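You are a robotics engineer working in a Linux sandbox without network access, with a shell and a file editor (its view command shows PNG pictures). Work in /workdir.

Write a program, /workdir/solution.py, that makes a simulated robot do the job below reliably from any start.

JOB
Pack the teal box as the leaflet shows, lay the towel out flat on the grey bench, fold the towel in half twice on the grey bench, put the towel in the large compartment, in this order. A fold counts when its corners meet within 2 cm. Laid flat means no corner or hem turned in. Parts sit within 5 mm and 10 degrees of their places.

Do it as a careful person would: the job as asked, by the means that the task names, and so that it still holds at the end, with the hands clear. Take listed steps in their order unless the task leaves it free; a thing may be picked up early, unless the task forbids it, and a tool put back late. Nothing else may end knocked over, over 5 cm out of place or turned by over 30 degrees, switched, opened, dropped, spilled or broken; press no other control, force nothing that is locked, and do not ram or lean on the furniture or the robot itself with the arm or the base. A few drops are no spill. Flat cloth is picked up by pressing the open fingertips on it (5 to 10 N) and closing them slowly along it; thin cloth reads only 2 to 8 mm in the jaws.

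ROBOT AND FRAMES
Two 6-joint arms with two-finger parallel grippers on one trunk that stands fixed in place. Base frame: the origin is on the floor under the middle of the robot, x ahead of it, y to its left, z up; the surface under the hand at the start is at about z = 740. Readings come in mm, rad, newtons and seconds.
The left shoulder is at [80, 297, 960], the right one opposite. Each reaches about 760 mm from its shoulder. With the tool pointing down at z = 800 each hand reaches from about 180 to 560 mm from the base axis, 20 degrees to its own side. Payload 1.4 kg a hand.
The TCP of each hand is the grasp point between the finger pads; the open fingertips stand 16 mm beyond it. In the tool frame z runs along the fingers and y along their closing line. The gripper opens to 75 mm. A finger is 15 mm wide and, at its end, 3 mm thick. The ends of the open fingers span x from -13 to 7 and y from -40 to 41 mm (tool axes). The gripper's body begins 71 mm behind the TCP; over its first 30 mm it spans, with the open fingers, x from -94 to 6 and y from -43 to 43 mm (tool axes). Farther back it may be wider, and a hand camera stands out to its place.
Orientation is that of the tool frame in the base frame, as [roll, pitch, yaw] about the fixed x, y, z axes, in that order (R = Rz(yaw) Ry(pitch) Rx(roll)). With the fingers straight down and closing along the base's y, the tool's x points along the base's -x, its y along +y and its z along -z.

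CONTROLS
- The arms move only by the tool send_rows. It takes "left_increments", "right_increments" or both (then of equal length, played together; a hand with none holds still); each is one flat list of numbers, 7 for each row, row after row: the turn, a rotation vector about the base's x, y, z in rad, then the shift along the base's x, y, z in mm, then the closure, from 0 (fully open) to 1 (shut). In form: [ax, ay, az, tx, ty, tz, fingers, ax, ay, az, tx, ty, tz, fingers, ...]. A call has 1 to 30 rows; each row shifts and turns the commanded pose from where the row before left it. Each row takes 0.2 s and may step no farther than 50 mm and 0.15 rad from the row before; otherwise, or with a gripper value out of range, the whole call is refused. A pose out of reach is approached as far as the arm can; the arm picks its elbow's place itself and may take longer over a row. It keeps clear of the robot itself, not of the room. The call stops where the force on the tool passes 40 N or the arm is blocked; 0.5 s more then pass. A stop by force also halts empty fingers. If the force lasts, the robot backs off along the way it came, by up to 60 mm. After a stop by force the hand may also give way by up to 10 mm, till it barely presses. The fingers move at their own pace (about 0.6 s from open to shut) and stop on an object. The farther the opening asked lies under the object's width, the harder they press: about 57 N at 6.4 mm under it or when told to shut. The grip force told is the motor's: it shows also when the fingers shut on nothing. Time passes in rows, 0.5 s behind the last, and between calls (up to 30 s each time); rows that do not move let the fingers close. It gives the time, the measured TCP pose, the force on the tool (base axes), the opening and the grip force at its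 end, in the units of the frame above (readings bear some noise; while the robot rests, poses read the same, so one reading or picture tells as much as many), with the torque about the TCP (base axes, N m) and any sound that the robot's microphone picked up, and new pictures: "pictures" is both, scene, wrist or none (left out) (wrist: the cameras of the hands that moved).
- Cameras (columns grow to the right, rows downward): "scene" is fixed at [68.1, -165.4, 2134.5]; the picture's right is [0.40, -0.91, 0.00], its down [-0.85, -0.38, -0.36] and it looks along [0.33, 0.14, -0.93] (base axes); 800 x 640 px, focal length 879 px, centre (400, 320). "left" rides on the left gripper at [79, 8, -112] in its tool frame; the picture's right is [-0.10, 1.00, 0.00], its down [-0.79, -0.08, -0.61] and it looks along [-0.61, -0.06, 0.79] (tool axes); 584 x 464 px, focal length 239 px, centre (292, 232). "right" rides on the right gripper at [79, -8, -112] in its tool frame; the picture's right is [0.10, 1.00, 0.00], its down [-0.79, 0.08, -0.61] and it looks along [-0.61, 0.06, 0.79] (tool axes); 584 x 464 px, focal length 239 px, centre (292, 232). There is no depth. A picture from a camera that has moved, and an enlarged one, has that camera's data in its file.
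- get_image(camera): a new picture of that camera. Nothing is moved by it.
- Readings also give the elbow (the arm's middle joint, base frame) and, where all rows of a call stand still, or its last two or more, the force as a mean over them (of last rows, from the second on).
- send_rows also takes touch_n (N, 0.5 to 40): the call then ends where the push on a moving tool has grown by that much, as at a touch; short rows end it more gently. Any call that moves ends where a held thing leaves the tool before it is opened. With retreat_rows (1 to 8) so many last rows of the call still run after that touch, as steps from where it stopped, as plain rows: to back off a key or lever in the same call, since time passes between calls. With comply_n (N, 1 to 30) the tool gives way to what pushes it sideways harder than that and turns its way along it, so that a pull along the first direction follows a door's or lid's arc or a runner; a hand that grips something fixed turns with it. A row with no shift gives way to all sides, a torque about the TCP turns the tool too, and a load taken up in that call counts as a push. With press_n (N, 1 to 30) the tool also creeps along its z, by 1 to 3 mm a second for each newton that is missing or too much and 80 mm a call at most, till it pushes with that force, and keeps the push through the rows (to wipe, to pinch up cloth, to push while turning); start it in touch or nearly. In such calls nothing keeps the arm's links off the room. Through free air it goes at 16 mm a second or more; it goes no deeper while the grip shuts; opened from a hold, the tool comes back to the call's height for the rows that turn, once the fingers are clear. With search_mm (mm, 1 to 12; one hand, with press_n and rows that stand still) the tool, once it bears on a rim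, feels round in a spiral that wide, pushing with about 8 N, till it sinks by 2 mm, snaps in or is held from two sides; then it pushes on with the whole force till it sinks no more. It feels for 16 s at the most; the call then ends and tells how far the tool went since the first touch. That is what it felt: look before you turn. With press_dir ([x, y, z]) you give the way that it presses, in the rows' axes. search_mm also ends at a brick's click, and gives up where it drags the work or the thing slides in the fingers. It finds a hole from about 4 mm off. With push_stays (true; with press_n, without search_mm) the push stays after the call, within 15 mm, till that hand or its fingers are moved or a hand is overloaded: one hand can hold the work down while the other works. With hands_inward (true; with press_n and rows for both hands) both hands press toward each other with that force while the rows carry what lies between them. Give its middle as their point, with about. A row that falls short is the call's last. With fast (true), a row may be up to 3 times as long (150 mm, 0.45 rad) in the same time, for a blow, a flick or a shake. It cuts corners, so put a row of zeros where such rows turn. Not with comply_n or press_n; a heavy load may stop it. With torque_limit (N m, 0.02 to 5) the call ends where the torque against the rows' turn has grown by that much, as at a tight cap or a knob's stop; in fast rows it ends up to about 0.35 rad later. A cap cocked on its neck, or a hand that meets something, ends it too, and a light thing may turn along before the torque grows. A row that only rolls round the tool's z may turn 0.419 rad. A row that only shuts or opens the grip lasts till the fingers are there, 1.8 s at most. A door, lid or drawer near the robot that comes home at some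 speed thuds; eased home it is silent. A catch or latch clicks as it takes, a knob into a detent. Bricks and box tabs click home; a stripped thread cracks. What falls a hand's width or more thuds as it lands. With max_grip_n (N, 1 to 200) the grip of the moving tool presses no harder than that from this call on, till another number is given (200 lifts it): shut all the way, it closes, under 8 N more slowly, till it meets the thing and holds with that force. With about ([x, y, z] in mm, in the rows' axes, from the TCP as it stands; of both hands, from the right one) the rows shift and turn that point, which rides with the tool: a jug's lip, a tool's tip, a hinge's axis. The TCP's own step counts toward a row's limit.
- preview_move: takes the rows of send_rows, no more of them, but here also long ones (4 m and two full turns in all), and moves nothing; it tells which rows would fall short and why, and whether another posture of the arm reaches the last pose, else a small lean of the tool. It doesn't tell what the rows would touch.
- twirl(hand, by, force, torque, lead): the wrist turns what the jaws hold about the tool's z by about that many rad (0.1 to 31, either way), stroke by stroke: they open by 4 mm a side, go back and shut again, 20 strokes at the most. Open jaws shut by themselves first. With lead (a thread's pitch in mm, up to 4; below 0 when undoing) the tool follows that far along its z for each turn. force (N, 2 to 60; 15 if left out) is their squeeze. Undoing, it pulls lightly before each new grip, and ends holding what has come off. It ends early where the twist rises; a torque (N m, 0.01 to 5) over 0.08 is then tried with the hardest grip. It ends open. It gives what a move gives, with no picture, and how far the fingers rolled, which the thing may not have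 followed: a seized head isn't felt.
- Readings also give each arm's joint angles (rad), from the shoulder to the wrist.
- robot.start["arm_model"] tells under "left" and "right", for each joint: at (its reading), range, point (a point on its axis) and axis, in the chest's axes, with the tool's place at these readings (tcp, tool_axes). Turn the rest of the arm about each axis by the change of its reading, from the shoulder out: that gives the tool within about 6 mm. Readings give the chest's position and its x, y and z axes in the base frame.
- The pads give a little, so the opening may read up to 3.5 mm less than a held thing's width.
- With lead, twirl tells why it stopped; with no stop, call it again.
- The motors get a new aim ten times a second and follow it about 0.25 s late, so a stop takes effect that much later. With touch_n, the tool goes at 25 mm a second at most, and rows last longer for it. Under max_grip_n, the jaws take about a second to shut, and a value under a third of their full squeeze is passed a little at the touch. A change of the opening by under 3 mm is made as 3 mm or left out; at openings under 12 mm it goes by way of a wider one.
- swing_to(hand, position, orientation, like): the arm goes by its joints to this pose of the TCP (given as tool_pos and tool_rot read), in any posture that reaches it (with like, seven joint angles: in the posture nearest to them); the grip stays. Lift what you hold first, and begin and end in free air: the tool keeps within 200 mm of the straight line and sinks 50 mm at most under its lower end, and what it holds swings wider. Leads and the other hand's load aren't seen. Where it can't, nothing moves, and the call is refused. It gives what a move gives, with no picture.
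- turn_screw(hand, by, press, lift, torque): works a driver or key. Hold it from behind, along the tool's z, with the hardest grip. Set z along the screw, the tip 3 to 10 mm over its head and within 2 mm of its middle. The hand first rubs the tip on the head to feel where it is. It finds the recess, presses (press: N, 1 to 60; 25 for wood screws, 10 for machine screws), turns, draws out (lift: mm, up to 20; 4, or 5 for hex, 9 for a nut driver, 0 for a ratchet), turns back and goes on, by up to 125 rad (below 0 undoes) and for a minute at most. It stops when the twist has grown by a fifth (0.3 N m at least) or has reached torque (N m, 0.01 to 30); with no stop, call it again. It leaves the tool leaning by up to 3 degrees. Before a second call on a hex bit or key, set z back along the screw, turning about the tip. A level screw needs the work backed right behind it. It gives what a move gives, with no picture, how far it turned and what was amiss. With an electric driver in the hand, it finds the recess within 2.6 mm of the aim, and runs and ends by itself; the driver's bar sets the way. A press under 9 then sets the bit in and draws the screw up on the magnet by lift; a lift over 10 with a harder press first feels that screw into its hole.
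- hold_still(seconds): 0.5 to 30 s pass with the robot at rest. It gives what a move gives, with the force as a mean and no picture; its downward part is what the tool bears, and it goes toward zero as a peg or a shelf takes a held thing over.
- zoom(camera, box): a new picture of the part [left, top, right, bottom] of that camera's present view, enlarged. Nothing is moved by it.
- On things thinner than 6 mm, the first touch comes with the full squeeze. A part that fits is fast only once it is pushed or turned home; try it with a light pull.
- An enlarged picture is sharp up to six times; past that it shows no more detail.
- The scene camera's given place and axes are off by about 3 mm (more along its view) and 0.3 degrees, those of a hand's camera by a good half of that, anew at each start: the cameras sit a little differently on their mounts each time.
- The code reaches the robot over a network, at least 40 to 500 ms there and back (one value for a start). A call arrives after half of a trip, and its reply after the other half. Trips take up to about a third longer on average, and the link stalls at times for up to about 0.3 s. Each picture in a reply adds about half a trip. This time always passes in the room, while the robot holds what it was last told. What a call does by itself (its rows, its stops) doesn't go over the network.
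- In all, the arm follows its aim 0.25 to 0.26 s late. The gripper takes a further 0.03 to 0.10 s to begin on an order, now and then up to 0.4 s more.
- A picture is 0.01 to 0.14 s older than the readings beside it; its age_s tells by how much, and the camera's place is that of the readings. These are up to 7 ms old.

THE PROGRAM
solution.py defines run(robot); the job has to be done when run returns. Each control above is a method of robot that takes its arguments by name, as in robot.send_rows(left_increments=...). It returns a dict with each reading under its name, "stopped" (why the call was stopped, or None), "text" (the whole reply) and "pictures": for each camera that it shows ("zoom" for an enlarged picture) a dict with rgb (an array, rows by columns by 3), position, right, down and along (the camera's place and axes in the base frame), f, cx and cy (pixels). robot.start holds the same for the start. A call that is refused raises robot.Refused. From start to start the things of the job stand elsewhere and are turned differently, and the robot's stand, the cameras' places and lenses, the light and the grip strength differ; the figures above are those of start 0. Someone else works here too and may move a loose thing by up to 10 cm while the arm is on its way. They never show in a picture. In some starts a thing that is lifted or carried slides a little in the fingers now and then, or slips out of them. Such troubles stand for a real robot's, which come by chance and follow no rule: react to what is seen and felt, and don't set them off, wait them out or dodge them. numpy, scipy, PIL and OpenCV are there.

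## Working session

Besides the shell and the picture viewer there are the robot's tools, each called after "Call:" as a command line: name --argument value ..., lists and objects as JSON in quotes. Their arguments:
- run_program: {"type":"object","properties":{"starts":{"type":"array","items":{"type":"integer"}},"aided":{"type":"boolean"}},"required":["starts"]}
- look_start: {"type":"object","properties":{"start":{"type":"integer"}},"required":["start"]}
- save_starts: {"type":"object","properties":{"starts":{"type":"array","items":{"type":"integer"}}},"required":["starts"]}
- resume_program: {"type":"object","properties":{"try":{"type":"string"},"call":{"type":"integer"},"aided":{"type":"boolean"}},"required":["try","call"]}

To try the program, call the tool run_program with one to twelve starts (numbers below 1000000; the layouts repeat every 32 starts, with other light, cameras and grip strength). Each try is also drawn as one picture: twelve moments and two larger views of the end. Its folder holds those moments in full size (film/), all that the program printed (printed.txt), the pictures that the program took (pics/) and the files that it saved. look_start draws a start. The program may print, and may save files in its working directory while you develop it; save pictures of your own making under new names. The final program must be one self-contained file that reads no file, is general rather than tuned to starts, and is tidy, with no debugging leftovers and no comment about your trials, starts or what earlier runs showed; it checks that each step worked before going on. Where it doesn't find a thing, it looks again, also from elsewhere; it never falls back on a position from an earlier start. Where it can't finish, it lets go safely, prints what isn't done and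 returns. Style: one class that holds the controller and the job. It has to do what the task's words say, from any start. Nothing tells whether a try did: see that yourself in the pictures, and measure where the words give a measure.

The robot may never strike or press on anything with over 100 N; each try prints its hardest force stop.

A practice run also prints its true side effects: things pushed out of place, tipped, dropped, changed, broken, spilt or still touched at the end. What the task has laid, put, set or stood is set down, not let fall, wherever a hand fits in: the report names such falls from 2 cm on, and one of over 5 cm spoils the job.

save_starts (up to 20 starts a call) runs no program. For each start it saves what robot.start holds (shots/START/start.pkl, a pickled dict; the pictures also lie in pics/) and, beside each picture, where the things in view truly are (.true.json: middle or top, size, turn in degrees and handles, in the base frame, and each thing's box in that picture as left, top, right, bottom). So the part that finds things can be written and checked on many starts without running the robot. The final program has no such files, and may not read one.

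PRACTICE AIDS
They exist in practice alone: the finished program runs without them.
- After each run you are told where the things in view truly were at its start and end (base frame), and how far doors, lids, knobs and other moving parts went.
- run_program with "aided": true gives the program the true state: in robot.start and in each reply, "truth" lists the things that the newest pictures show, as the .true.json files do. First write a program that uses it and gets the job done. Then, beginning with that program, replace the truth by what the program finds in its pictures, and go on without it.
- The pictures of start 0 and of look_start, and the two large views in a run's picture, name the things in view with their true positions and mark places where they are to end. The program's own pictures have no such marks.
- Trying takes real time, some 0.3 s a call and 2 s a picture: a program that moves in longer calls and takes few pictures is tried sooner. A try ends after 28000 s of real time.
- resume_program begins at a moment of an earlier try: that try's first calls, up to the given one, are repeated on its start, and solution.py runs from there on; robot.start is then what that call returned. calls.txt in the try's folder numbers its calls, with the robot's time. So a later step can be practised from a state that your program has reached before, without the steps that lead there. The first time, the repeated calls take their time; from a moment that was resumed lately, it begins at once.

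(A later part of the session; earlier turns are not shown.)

View /tmp/a.png

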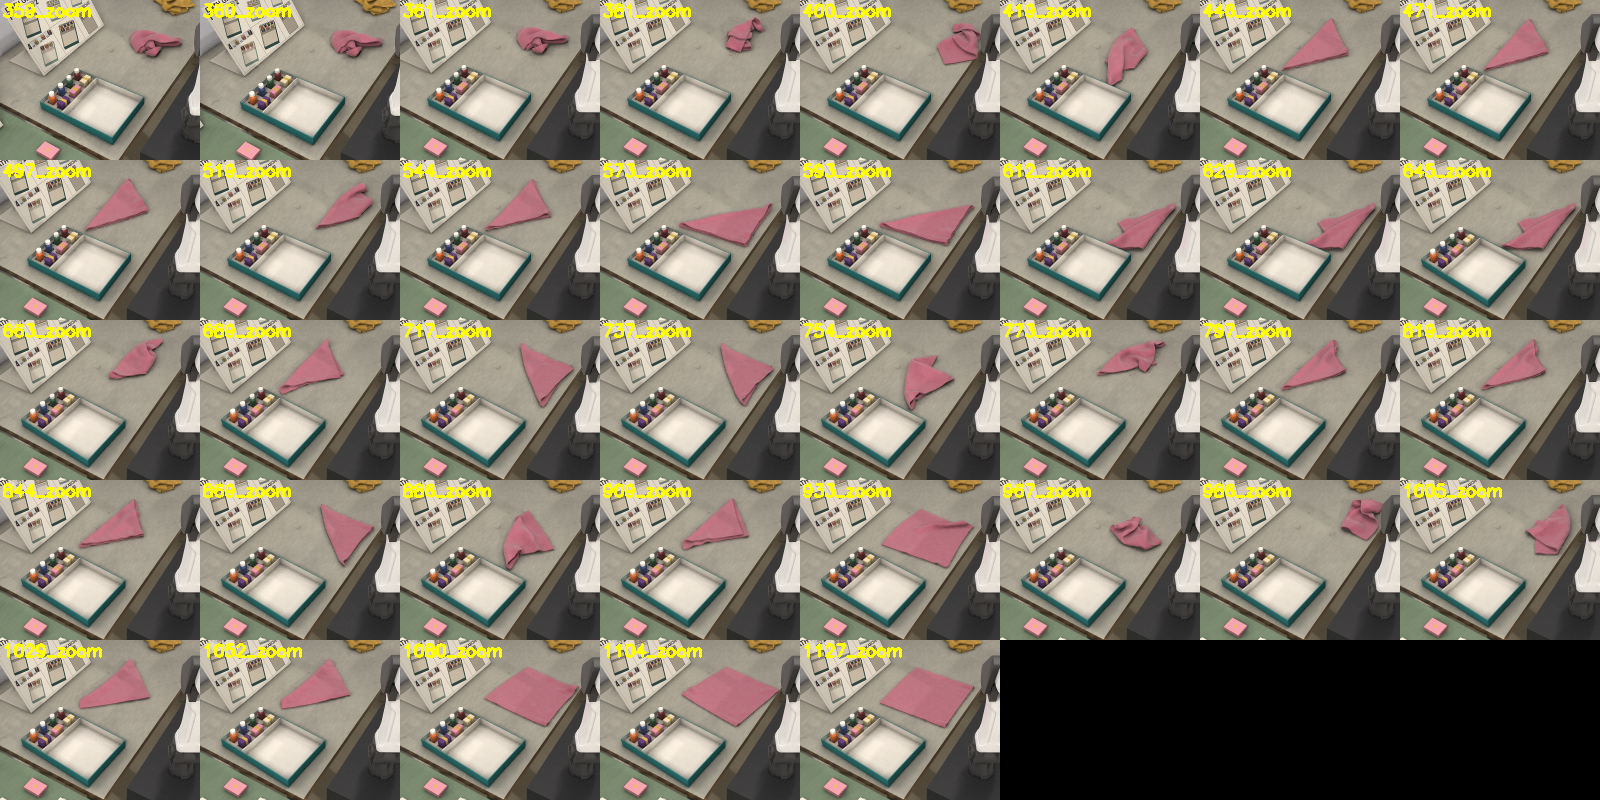

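View /tmp/b.png

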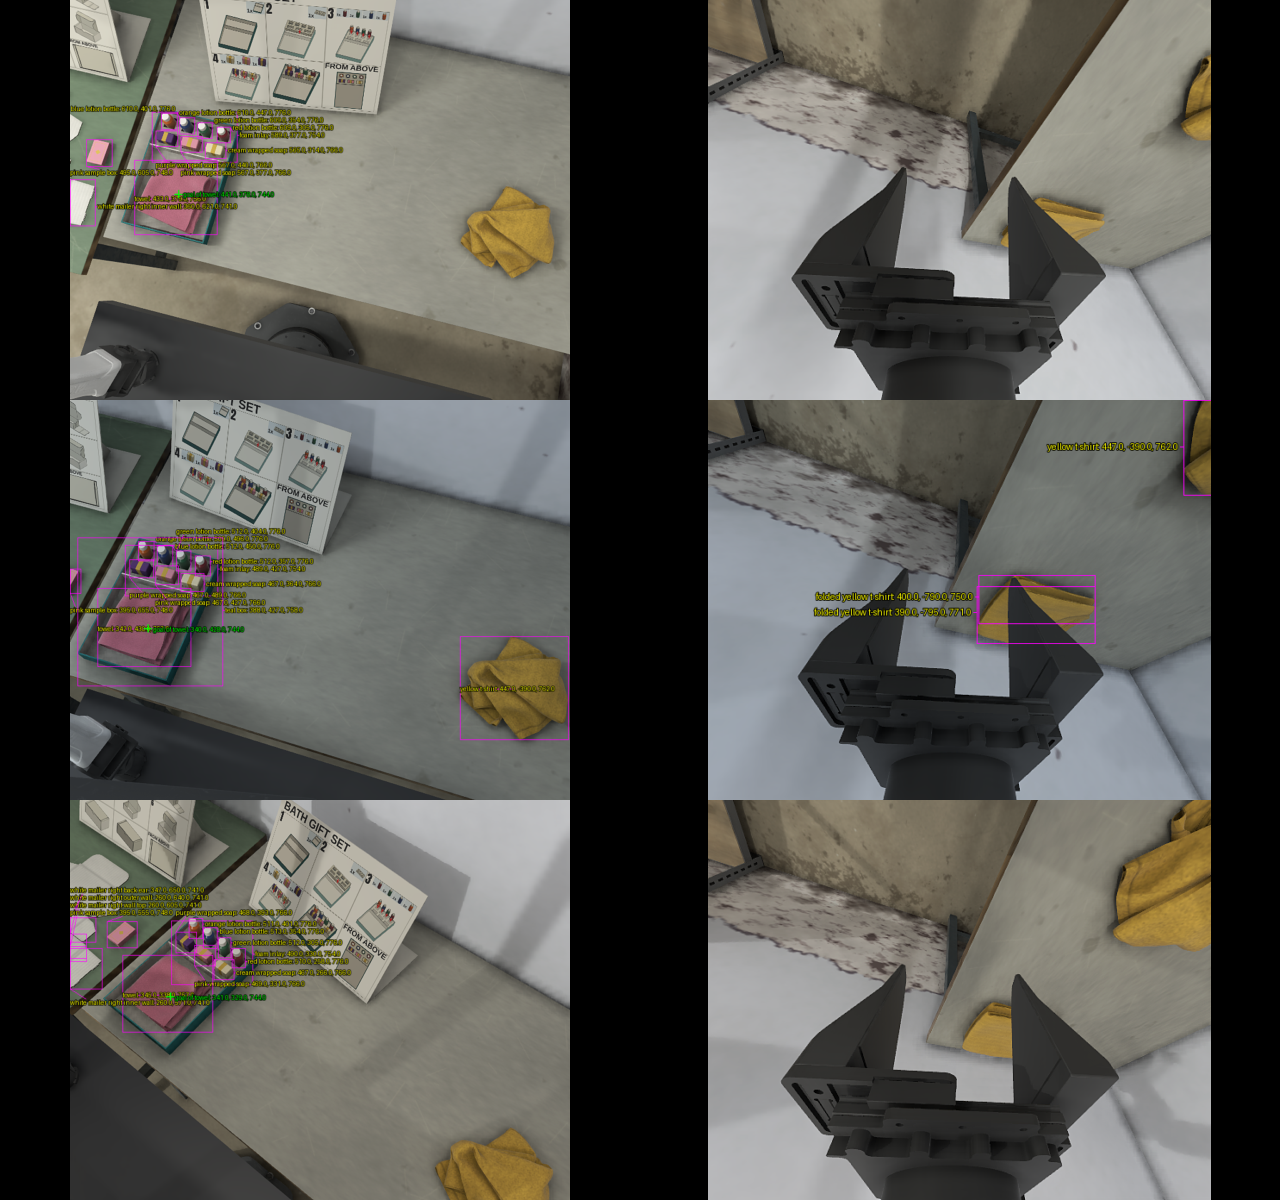

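```bash
cd /workdir; python3 -m py_compile solution.py && echo compiles; grep -nE "dbg|open\(|pickle|truth|imwrite|imread|import os|TODO" solution.py | grep -v "lay_open(" ; grep -n "^class \|^def run" solution.py; tail -8 solution.py; python3 dev/smoke.py 2>&1 | tail -2 | cut -c1-120; python3 - <<'EOF'
import numpy as np
for s, c in {100: [[351,319],[352,319],[356,328],[355,313]], 110: [[279,355],[268,359],[267,361],[273,369]], 113: [[282,259],[276,274],[274,270],[278,264]]}.items():
    c = np.array(c); print(s, np.linalg.norm(c[:, None] - c, axis=2).max().round(1))
EOF
cmp solution.py dev/final.py
```

```text
compiles
929:class Setback(Exception):
933:class GiftPacker:
2153:def run(robot):
            with contextlib.suppress(Setback, self.robot.Refused):
                for arm in self.arms.values():
                    self.put_back(arm)
                self.park()


def run(robot):
    GiftPacker(robot).work()
(0, 0) 660 [] [50.0, 50.0]
1101111111011111111110False True
100 15.0
110 15.2
113 16.2
```

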